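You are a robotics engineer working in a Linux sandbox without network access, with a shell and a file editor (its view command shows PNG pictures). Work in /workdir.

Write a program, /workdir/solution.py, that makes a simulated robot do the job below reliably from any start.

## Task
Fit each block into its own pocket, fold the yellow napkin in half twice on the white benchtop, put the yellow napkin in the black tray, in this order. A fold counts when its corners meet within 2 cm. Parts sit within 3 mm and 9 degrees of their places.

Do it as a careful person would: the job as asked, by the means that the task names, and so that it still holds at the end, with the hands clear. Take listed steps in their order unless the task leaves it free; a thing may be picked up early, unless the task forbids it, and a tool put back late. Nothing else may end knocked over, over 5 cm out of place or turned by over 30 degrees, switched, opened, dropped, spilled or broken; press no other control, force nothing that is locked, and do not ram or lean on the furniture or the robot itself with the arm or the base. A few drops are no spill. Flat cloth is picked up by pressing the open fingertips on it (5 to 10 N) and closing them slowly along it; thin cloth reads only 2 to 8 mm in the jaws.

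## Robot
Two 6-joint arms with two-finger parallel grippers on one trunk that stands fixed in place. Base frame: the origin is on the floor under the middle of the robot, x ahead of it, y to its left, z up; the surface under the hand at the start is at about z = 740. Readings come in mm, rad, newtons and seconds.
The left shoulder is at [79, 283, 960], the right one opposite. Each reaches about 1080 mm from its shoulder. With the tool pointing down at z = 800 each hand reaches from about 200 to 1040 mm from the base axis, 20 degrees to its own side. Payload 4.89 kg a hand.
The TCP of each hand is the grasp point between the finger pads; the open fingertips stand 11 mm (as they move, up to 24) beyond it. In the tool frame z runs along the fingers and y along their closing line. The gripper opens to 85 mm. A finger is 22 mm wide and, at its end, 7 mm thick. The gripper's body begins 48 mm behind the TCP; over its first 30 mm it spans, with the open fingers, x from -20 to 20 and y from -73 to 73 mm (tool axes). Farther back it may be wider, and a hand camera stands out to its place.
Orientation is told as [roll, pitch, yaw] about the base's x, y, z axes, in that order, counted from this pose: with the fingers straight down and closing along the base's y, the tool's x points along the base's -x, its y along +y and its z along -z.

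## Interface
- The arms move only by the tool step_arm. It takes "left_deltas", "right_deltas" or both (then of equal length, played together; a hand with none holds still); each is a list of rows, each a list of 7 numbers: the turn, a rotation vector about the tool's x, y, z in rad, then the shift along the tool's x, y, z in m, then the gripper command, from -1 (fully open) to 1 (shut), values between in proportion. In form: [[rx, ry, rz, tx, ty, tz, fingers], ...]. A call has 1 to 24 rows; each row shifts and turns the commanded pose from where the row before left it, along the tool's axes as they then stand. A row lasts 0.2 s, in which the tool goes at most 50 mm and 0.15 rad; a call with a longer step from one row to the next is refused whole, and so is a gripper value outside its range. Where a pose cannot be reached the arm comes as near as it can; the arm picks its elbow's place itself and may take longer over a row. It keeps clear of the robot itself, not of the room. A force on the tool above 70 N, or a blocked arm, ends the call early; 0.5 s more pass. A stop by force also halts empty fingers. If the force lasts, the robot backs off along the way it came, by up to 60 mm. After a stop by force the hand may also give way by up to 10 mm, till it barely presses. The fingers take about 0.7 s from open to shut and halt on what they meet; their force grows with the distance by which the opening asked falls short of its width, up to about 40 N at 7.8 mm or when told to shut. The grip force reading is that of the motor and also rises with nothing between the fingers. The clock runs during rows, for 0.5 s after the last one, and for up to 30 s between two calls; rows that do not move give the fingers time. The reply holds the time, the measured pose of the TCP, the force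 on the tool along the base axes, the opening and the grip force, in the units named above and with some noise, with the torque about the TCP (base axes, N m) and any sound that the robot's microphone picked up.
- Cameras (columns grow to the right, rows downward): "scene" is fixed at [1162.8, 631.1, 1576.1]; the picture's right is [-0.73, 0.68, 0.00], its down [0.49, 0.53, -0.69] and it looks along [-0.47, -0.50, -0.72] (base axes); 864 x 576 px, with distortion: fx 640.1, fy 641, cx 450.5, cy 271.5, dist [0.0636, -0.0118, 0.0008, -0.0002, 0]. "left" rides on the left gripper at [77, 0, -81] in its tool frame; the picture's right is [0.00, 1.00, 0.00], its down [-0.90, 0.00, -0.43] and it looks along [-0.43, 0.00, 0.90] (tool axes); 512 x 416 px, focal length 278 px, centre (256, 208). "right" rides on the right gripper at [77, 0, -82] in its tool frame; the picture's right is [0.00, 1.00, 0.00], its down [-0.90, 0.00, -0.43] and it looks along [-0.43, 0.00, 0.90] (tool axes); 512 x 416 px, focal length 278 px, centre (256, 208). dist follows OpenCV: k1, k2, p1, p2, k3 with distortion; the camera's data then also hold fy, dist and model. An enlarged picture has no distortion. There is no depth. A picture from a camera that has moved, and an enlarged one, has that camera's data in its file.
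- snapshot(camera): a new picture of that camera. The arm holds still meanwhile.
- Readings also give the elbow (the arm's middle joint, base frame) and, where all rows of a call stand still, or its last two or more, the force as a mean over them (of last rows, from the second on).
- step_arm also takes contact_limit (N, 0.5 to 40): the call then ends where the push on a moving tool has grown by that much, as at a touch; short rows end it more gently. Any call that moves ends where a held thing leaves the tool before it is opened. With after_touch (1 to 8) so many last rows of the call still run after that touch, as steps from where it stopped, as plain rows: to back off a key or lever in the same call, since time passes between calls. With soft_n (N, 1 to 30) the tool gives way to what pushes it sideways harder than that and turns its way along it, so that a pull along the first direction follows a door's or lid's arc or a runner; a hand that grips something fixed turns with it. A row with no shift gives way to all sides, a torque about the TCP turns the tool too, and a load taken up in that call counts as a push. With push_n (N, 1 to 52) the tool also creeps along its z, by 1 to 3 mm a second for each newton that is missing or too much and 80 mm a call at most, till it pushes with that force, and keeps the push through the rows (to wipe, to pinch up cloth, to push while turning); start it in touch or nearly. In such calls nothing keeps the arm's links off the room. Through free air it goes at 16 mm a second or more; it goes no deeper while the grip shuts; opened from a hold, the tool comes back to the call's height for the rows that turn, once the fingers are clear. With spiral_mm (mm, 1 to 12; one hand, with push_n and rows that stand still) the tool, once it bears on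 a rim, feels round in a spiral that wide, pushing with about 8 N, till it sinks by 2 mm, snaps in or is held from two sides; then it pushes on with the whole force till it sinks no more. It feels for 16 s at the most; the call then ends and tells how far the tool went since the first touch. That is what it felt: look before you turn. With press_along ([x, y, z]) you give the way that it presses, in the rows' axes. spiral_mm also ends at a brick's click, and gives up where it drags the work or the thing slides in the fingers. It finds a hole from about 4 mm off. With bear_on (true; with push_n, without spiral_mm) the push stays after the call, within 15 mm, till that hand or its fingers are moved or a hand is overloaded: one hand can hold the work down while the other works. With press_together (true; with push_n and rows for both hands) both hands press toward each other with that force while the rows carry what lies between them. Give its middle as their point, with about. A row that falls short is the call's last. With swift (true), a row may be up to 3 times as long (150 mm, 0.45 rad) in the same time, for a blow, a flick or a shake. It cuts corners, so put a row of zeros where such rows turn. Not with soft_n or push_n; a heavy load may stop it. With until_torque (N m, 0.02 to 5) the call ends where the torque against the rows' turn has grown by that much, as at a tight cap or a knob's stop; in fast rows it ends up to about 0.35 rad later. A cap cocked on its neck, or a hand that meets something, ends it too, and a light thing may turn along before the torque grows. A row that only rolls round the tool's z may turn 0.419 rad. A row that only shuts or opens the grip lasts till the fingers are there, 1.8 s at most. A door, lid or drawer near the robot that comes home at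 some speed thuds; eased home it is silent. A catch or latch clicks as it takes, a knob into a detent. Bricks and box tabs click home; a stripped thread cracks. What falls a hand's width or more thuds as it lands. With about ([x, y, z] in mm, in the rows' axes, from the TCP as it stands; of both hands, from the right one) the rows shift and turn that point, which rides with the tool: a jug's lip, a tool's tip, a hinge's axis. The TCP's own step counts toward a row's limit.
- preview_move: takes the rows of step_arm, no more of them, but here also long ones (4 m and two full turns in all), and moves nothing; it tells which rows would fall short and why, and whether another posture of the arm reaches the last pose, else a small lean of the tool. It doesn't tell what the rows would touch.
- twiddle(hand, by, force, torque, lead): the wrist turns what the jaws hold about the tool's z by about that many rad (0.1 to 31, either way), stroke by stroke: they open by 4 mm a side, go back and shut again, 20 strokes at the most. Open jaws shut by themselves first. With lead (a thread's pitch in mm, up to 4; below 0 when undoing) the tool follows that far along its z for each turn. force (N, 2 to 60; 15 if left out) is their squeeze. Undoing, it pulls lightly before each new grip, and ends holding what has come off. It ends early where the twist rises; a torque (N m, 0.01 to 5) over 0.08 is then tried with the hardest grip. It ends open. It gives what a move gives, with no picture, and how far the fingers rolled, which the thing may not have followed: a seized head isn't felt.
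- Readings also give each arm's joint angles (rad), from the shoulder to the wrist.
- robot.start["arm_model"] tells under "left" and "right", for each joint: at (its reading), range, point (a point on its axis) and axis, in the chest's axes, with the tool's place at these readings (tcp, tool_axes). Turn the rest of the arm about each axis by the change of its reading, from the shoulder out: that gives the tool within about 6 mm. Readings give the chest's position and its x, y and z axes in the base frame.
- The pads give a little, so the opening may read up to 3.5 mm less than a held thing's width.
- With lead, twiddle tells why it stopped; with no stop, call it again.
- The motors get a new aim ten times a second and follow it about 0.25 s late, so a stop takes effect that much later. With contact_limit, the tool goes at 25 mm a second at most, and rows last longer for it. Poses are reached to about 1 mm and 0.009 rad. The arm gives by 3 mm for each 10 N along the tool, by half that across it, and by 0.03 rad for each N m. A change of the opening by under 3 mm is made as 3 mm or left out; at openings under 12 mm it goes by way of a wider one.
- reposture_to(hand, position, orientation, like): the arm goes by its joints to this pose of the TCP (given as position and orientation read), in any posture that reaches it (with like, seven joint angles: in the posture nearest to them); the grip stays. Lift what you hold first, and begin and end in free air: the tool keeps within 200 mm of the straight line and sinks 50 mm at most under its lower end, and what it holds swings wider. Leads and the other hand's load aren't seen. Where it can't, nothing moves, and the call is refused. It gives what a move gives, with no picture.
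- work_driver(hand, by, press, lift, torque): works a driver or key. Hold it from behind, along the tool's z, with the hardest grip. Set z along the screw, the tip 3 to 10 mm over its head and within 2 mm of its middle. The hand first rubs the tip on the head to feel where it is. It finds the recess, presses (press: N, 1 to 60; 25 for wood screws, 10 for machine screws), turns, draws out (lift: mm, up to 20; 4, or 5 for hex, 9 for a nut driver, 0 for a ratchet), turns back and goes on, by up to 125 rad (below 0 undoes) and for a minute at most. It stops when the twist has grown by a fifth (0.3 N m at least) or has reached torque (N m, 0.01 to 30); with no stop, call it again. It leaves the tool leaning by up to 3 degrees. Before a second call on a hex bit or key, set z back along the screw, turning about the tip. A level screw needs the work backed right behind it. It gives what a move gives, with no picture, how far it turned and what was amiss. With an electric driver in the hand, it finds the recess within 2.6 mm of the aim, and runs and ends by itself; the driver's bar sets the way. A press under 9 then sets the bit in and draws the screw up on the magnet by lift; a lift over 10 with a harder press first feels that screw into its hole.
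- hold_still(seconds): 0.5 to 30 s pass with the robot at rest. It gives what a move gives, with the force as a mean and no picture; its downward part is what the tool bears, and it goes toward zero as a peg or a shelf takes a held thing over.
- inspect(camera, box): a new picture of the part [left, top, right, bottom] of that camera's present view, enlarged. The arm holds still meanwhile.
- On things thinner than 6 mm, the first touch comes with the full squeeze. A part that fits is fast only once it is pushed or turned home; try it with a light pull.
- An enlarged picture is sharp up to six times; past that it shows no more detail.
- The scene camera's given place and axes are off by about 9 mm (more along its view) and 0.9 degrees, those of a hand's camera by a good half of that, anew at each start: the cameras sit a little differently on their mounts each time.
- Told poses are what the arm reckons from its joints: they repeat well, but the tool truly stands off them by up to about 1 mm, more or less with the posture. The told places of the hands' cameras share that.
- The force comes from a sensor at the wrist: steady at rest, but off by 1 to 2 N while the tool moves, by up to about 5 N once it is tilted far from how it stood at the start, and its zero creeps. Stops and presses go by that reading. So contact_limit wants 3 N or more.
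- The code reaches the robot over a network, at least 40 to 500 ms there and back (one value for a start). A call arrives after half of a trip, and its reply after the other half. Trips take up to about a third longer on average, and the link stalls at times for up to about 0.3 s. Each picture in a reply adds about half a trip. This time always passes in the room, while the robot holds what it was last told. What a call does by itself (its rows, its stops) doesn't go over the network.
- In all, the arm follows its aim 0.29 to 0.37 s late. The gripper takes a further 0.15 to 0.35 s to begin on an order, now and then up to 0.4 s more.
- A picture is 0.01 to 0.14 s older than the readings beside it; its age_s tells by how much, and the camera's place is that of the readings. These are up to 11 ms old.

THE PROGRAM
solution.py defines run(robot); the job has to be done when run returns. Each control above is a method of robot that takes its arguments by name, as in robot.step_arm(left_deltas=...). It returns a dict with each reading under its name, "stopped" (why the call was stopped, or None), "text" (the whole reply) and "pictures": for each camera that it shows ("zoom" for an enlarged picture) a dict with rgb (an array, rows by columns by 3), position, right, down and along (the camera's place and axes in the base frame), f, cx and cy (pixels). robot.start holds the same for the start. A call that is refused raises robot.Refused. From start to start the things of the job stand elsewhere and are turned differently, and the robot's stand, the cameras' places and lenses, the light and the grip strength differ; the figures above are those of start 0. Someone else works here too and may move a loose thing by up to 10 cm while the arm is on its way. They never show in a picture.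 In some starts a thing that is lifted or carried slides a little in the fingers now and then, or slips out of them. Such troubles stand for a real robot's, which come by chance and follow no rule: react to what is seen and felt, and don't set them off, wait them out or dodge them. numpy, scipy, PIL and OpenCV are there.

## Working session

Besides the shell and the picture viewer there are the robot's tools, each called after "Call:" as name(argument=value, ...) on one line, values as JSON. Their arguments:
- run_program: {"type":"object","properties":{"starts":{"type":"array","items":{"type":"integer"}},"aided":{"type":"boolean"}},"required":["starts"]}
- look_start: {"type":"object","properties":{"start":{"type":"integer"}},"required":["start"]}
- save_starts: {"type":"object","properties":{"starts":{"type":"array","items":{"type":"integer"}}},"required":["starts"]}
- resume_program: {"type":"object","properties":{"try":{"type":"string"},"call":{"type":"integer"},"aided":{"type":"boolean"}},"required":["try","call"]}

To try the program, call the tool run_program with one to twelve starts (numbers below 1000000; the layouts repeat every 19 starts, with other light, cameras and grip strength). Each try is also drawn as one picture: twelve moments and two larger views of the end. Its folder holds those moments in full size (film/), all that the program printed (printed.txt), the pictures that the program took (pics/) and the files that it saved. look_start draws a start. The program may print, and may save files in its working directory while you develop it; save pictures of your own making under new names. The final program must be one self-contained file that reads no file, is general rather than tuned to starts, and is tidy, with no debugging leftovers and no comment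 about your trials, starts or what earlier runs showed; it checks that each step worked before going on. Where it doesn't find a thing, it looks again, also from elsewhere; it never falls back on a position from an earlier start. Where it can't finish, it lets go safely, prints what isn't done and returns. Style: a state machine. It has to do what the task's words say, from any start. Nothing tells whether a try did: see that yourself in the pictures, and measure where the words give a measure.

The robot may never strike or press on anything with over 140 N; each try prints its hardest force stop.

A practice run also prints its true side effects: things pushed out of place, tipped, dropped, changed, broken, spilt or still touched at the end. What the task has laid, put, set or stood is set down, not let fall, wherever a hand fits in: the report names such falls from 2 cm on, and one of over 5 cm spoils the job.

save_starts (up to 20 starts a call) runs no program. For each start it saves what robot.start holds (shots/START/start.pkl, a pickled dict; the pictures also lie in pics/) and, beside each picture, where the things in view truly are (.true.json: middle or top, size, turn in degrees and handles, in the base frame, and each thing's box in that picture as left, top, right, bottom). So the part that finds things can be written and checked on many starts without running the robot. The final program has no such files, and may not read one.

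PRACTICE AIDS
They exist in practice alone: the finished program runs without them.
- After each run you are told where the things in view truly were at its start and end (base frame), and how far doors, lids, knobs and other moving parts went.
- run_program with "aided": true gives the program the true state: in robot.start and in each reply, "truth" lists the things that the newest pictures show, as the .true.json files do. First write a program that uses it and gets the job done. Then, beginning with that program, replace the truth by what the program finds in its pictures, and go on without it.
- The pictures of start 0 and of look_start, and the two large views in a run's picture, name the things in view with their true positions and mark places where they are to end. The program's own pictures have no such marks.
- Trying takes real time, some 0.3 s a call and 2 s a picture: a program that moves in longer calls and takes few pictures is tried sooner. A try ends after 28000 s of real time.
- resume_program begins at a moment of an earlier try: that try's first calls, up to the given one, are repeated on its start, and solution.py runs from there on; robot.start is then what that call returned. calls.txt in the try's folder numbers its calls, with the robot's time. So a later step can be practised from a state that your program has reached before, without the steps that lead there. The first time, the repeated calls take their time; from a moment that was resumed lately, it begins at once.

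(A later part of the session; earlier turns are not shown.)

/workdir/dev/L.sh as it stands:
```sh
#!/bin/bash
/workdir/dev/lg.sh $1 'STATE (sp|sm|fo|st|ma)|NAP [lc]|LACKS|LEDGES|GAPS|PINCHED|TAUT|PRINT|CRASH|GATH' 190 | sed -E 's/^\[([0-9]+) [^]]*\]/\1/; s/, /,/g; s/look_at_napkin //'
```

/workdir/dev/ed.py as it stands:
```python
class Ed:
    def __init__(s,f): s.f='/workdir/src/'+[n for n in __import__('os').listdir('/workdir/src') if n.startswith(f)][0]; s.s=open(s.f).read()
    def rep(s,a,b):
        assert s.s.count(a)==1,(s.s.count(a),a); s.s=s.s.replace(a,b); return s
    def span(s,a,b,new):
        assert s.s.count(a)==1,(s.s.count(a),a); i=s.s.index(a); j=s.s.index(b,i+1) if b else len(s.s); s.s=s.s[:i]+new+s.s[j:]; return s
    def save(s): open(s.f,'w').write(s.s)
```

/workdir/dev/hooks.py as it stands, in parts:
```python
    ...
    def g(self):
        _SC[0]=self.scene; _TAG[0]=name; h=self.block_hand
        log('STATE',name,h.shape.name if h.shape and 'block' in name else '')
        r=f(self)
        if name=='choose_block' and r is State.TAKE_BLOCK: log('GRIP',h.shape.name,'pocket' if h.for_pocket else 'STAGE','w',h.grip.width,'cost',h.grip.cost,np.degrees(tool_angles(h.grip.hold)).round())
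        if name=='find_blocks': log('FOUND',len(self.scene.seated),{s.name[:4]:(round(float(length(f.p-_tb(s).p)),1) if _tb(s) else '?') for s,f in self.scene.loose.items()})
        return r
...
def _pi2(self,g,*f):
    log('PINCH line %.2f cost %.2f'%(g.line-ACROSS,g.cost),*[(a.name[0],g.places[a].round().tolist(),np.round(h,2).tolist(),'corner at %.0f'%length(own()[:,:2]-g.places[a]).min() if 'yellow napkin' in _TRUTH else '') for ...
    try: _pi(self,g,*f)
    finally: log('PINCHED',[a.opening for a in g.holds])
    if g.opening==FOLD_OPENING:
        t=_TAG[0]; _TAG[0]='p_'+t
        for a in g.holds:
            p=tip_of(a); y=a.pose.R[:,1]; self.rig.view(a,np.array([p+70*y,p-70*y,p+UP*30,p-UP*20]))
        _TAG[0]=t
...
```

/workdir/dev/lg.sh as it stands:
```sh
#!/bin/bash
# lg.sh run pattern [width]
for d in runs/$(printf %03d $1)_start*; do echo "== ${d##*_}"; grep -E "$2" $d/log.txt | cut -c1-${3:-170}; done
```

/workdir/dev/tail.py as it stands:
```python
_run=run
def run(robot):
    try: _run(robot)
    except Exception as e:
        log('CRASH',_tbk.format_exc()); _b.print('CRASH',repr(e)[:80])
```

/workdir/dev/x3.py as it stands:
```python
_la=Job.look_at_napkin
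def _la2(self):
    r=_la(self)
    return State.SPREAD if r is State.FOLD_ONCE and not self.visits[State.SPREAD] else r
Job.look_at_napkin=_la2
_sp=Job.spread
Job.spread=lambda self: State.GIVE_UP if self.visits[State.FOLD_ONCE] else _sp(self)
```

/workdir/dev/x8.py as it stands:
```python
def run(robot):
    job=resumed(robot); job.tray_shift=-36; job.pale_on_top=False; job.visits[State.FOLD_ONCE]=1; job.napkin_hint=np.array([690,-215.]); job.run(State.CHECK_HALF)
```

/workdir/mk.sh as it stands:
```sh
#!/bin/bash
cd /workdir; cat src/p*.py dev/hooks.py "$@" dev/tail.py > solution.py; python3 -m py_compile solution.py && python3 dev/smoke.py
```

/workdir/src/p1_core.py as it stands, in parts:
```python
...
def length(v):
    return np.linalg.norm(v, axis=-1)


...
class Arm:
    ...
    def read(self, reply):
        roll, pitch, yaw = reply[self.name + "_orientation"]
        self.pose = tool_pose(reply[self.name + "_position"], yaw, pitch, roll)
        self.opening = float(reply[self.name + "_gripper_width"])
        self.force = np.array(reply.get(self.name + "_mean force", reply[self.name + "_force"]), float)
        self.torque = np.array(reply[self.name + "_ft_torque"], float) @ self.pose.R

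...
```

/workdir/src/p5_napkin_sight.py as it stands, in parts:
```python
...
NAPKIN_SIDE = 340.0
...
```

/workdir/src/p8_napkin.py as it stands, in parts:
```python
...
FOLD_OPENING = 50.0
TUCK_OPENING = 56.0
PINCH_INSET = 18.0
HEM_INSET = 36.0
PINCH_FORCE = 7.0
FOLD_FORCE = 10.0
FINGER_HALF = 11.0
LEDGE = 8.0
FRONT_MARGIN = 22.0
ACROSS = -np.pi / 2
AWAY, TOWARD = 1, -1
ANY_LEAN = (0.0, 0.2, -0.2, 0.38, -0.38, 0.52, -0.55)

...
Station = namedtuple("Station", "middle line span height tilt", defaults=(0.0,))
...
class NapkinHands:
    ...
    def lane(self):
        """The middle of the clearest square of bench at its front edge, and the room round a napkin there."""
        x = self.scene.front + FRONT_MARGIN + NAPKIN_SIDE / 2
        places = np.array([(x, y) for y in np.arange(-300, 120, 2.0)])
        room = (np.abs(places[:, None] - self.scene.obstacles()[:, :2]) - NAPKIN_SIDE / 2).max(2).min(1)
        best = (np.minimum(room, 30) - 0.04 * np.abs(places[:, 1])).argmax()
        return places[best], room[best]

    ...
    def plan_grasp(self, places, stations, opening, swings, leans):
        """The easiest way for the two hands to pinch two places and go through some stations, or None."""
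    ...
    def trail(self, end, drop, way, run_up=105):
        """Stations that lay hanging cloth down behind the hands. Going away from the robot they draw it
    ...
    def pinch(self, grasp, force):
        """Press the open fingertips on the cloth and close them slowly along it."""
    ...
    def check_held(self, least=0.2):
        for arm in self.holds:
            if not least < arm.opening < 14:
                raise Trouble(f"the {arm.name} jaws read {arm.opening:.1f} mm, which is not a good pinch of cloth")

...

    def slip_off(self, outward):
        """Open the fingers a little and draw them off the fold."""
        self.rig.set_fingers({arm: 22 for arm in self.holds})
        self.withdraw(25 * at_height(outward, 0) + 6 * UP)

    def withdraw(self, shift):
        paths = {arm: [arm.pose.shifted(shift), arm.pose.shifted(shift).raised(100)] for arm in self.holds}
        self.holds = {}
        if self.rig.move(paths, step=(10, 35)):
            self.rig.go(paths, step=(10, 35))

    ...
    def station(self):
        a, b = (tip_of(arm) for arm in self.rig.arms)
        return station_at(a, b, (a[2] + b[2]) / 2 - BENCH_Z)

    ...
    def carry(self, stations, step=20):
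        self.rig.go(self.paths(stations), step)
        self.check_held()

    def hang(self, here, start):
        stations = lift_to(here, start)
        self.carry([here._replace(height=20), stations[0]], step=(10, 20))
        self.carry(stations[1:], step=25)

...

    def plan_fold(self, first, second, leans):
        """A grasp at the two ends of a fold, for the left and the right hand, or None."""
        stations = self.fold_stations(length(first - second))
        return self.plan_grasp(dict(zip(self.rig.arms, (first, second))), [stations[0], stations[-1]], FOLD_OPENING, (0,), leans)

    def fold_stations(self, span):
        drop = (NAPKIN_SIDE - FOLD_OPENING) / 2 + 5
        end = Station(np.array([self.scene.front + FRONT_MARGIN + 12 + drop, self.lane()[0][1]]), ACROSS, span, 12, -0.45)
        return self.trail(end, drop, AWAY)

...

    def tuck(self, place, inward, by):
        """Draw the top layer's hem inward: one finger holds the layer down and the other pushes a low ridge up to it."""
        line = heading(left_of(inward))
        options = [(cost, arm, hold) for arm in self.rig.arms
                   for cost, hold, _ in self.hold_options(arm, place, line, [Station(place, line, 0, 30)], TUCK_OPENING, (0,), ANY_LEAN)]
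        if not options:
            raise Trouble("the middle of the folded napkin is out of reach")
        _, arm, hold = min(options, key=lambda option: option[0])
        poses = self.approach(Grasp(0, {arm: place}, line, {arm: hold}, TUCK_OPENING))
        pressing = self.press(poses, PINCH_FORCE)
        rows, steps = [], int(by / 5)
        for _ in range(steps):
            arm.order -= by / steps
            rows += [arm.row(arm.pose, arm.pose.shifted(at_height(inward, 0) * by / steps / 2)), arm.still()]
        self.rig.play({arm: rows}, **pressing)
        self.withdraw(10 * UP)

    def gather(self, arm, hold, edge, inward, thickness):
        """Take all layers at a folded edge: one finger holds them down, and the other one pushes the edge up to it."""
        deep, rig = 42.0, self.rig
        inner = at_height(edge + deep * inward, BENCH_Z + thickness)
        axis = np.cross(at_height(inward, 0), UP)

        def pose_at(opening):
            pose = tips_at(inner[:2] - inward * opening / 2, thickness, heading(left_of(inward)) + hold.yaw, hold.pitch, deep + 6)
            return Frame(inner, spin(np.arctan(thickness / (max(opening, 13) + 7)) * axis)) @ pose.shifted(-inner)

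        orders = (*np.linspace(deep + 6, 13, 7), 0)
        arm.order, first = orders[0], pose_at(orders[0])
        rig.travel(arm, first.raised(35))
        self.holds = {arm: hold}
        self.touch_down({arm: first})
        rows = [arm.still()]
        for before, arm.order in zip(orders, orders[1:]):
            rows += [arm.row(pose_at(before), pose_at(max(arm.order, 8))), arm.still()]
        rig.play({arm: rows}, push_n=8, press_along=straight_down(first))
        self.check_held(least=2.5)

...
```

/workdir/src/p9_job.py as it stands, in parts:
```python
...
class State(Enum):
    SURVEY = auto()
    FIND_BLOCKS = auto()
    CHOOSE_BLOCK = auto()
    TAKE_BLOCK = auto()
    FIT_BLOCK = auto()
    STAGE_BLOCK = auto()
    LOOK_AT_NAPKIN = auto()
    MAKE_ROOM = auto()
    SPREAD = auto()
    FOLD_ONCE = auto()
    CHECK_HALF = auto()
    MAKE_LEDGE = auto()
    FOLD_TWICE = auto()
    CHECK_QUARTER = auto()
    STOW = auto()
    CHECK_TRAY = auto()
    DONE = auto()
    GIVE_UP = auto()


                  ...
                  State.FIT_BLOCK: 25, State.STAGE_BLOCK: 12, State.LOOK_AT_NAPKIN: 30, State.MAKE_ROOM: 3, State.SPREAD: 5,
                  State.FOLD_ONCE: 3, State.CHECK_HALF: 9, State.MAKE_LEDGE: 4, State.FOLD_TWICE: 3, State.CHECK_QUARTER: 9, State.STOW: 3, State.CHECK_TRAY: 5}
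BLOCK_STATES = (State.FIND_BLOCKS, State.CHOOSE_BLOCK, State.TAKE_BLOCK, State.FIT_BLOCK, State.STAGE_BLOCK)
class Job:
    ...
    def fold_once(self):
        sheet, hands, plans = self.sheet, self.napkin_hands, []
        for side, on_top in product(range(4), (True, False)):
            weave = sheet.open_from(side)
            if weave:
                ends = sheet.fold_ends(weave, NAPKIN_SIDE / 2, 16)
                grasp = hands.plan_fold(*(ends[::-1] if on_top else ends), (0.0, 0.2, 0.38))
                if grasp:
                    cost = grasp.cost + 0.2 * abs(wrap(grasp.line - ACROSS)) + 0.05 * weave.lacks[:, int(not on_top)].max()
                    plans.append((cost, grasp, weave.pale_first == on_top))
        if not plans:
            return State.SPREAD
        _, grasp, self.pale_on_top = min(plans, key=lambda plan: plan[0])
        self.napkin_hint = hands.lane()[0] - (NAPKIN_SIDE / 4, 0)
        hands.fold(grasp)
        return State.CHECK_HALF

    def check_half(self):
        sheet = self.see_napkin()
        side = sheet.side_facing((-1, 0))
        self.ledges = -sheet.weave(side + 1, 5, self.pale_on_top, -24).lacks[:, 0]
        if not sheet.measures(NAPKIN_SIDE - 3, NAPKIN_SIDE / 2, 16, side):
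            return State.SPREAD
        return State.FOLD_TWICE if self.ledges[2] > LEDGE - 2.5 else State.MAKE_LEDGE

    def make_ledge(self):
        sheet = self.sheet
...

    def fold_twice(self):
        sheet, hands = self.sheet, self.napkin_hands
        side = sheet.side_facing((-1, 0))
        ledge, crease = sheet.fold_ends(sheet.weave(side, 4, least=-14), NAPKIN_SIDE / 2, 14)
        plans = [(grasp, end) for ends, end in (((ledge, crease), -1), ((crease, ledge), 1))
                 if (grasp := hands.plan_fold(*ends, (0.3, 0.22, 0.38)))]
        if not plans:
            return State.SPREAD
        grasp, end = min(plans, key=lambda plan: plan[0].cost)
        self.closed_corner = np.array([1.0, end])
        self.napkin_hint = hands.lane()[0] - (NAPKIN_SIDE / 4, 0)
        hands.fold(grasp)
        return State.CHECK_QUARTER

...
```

View /workdir/v/a.png

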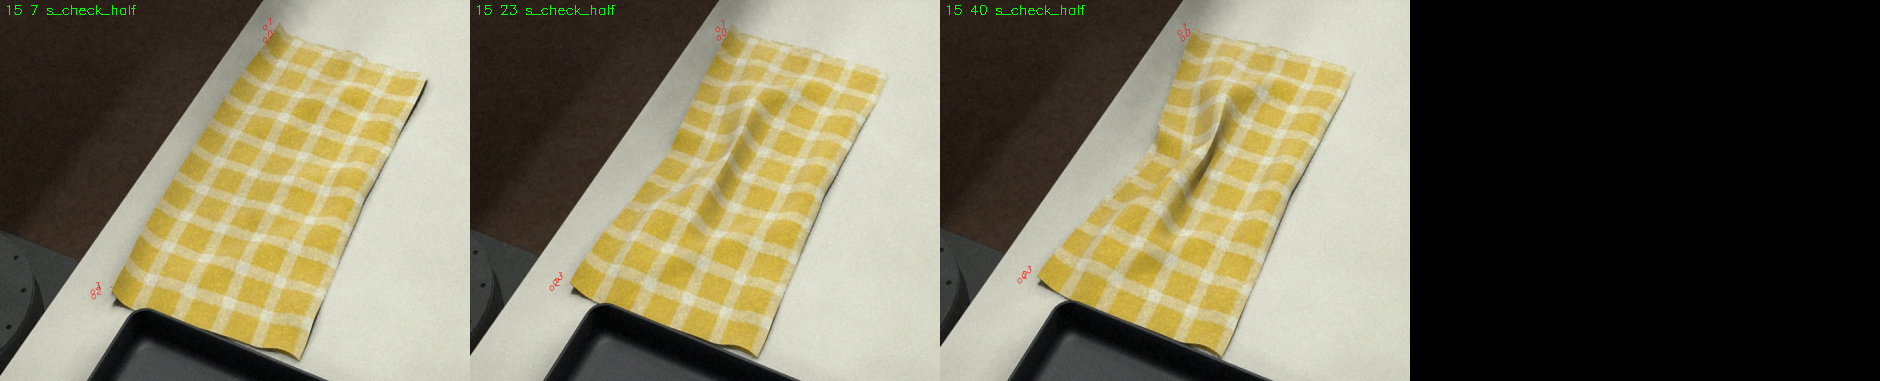

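```bash
cd /workdir
python3 - <<'E'
exec(open('dev/ed.py').read())
e=Ed('p8')
e.span("    def tuck(self","    def gather(","")
e.rep("TUCK_OPENING = 56.0\n","BOTH_LAYERS_OPENING = 74.0\n")
e.rep("LEDGE = 8.0\n","")
e.span("    def plan_fold(self","    def gather(",'''    def plan_fold(self, first, second, opening):
        """A grasp at the two ends of a fold, for the left and the right hand, or None."""
        stations = self.fold_stations(length(first - second), opening)
        return self.plan_grasp(dict(zip(self.rig.arms, (first, second))), [stations[0], stations[-1]], opening, (0,), FOLD_LEANS)

    def fold_stations(self, span, opening):
        drop = (NAPKIN_SIDE - opening) / 2 + 5
        end = Station(np.array([self.scene.front + FRONT_MARGIN + 12 + drop, self.lane()[0][1]]), ACROSS, span, 12, -0.45)
        return self.trail(end, drop, AWAY)

    def fold(self, grasp):
        """Lift the napkin by the line of the fold so that its halves hang together, and trail it down."""
        self.pinch(grasp, FOLD_FORCE)
        self.check_held(least=1.2)
        here = self.station()
        stations = self.fold_stations(here.span, grasp.opening)
        self.hang(here, stations[0])
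        self.carry(stations, step=15)
        self.slip_off((AWAY, 0), grasp.opening / 2)

''')
e.rep("ANY_LEAN =","FOLD_LEANS = (0.0, 0.15, 0.3, 0.4)\nANY_LEAN =")
e.rep("def slip_off(self, outward):","def slip_off(self, outward, depth):").rep("self.withdraw(25 * at_height","self.withdraw(depth * at_height")
e.save()
e=Ed('p9')
e.rep("    MAKE_LEDGE = auto()\n","").rep(" State.MAKE_LEDGE: 4,","")
e.rep("(0.0, 0.2, 0.38))","FOLD_OPENING)").rep("NAPKIN_SIDE / 2, 16)\n                grasp","NAPKIN_SIDE / 2, 17)\n                grasp")
e.span("        return State.FOLD_TWICE if self.ledges[2]","    def fold_twice","        return State.FOLD_TWICE\n\n")
e.rep("NAPKIN_SIDE / 2, 14)","NAPKIN_SIDE / 2, 17)").rep("(0.3, 0.22, 0.38))","BOTH_LAYERS_OPENING)")
e.save()
s=open('dev/hooks.py').read()
s=s.replace("if g.opening==FOLD_OPENING:","if g.opening>=FOLD_OPENING:")
open('dev/hooks.py','w').write(s)
E
sed -i 's/^FOLD_FORCE = 10.0/FOLD_FORCE = 12.0/' src/p8_napkin.py; ./mk.sh dev/resume.py dev/x3.py dev/x8.py | tail -1
```

```text
smoke ok
```

Call:
resume_program(try="032_start15", call=333, aided=true)

```text
start 15: the program ran to its end; ended at 750 s after 58 calls; force stops 0; side effects: none; picture: runs/035_start15/film.png
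truly, at the start (base frame, mm): block board middle [955.0, 77.0, 750.0], turned 40.0 degrees; square block middle [925.0, 253.0, 761.0], turned 166.0 degrees; round block middle [708.0, 32.0, 761.0], turned -103.0 degrees; hexagonal block middle [652.0, -49.0, 761.0], turned -45.0 degrees; triangular block middle [817.0, 362.0, 761.0], turned 133.0 degrees; oblong block middle [677.0, 112.0, 761.0], turned -30.0 degrees; half-round block middle [810.0, 13.0, 761.0], turned -86.0 degrees; pentagonal block middle [741.0, 303.0, 761.0], turned 18.0 degrees; oval block middle [792.0, 108.0, 761.0], turned -159.0 degrees; trapezoid block middle [647.0, 395.0, 761.0], turned -75.0 degrees; yellow napkin middle [818.0, -199.0, 760.0], its own corners [[808.0, -108.0, 741.0], [742.0, -179.0, 741.0], [819.0, -292.0, 741.0], [905.0, -139.0, 741.0]], 27% lying open; white benchtop top [925.0, -150.0, 740.0], turned -90.0 degrees; kit tray top [770.0, -485.0, 744.0], turned -90.0 degrees; black tray middle [770.0, -485.0, 755.0], turned -90.0 degrees
truly, at the end (base frame, mm): block board middle [955.0, 77.0, 750.0], turned 40.0 degrees; square block middle [877.0, 84.0, 768.0], turned 129.0 degrees; round block middle [919.0, 119.0, 768.0], turned -95.0 degrees; hexagonal block middle [962.0, 155.0, 768.0], turned -21.0 degrees; triangular block middle [910.0, 37.0, 768.0], turned 160.0 degrees; oblong block middle [955.0, 77.0, 768.0], turned 39.0 degrees; half-round block middle [997.0, 114.0, 768.0], turned 40.0 degrees; pentagonal block middle [948.0, 0.0, 768.0], turned -33.0 degrees; oval block middle [990.0, 34.0, 768.0], turned -141.0 degrees; trapezoid block middle [1034.0, 69.0, 768.0], turned 40.0 degrees; yellow napkin middle [786.0, -469.0, 747.0], its own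 corners [[717.0, -380.0, 746.0], [732.0, -375.0, 745.0], [733.0, -375.0, 760.0], [724.0, -373.0, 751.0]], 27% lying open; white benchtop top [925.0, -150.0, 740.0], turned -90.0 degrees; kit tray top [771.0, -486.0, 744.0], turned -90.0 degrees; black tray middle [771.0, -486.0, 755.0], turned -90.0 degrees
```

```bash
cd /workdir; dev/L.sh 35; dev/lg.sh 35 'PINCH line|NAP [hp]' 200; python3 dev/sh.py 4 470 35_15 p_,h_,s_
```

```text
== start15
6 NAP check_half [[608,-48,741],[610,-52,756],[618,-387,753],[611,-379,747]] open 0.5 top 757.0
6 LEDGES False [[-2,1,-1,-2,-1],[172,173,176,174,169]] along [[-4,-6,-4,1],[2,3,0,3]]
6 GAPS check_half [15,339,331,335,327,12] MAX 339
7 STATE fold_twice 
15 PINCHED [3.7,4.1]
28 NAP check_quarter [[603,-154,742],[620,-142,741],[614,-140,755],[615,-138,747]] open 0.27 top 756.0
28 GAPS check_quarter [20,22,20,15,8,8] MAX 22
29 STATE stow 
36 NAP check_quarter [[603,-154,742],[620,-142,741],[614,-140,755],[615,-138,747]] open 0.27 top 756.0
36 GAPS check_quarter [20,22,20,15,8,8] MAX 22
37 STATE stow 
41 GATHERED 4.1
53 NAP check_tray [[717,-380,746],[732,-375,745],[733,-375,760],[724,-373,751]] open 0.27 top 766.0
53 GAPS check_tray [15,21,11,15,10,12] MAX 22
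54 PRINT DONE 9
== start15
[7 635s/9] PINCH line 1.61 cost 1.30 ('l', [618.0, -220.0], [0.0, -0.4], 'corner at 159') ('r', [747.0, -215.0], [6.28, 0.3], 'corner at 213')
[20 672s/96] NAP h_fold_twice [[534, -161, 776], [550, -156, 793], [513, -146, 789], [519, -145, 788]] open 0.06 top 956.0
[45 728s/224] NAP h_stow [[635, -296, 789], [652, -296, 795], [641, -270, 800], [636, -282, 792]] open 0.1 top 1005.0
```

View /workdir/v/a.png

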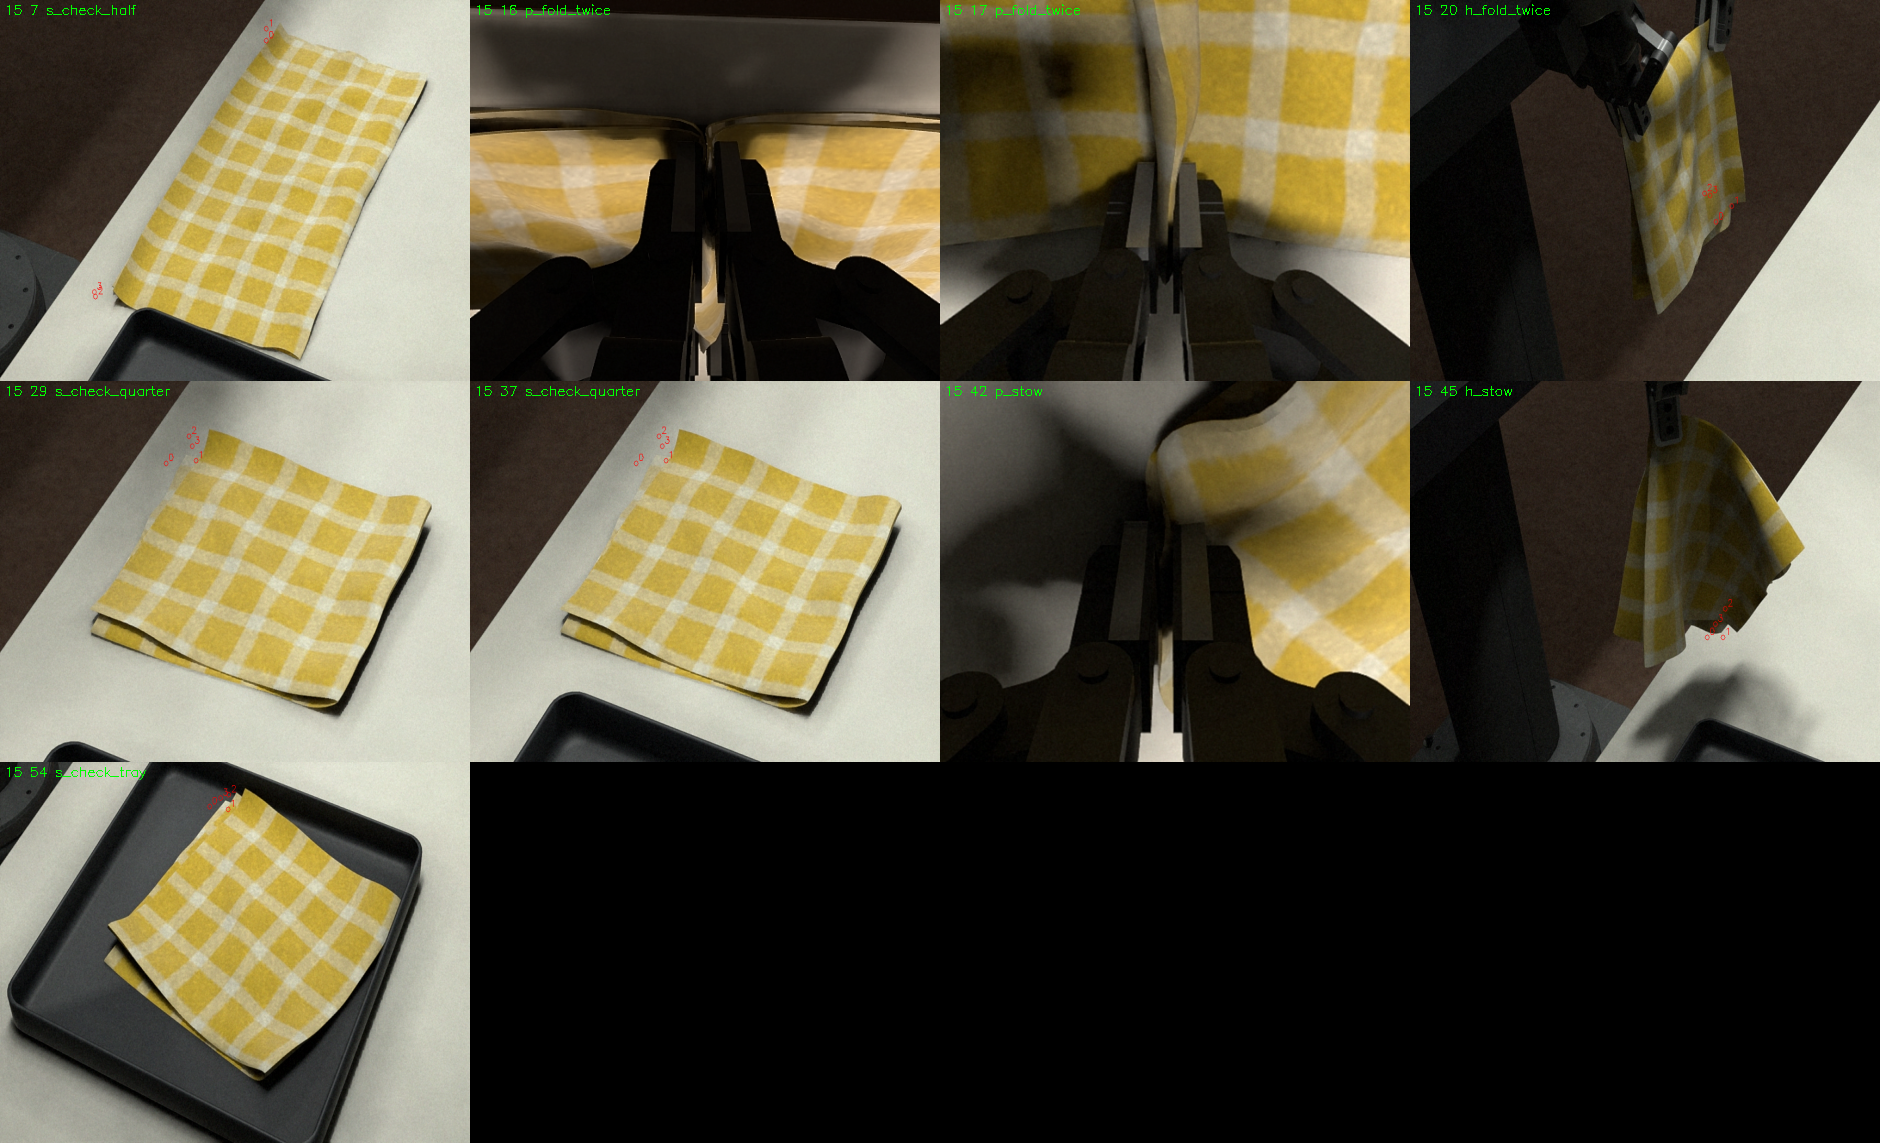

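```bash
cd /workdir; wc -l src/*.py dev/hooks.py dev/tail.py dev/smoke.py
```

```text
   485 src/p1_core.py
    78 src/p2_parts.py
   350 src/p3_sight.py
   103 src/p4_grips.py
   266 src/p5_napkin_sight.py
   193 src/p6_survey.py
   178 src/p7_blocks.py
   421 src/p8_napkin.py
   200 src/p9_job.py
   112 dev/hooks.py
     5 dev/tail.py
    27 dev/smoke.py
  2418 total
```

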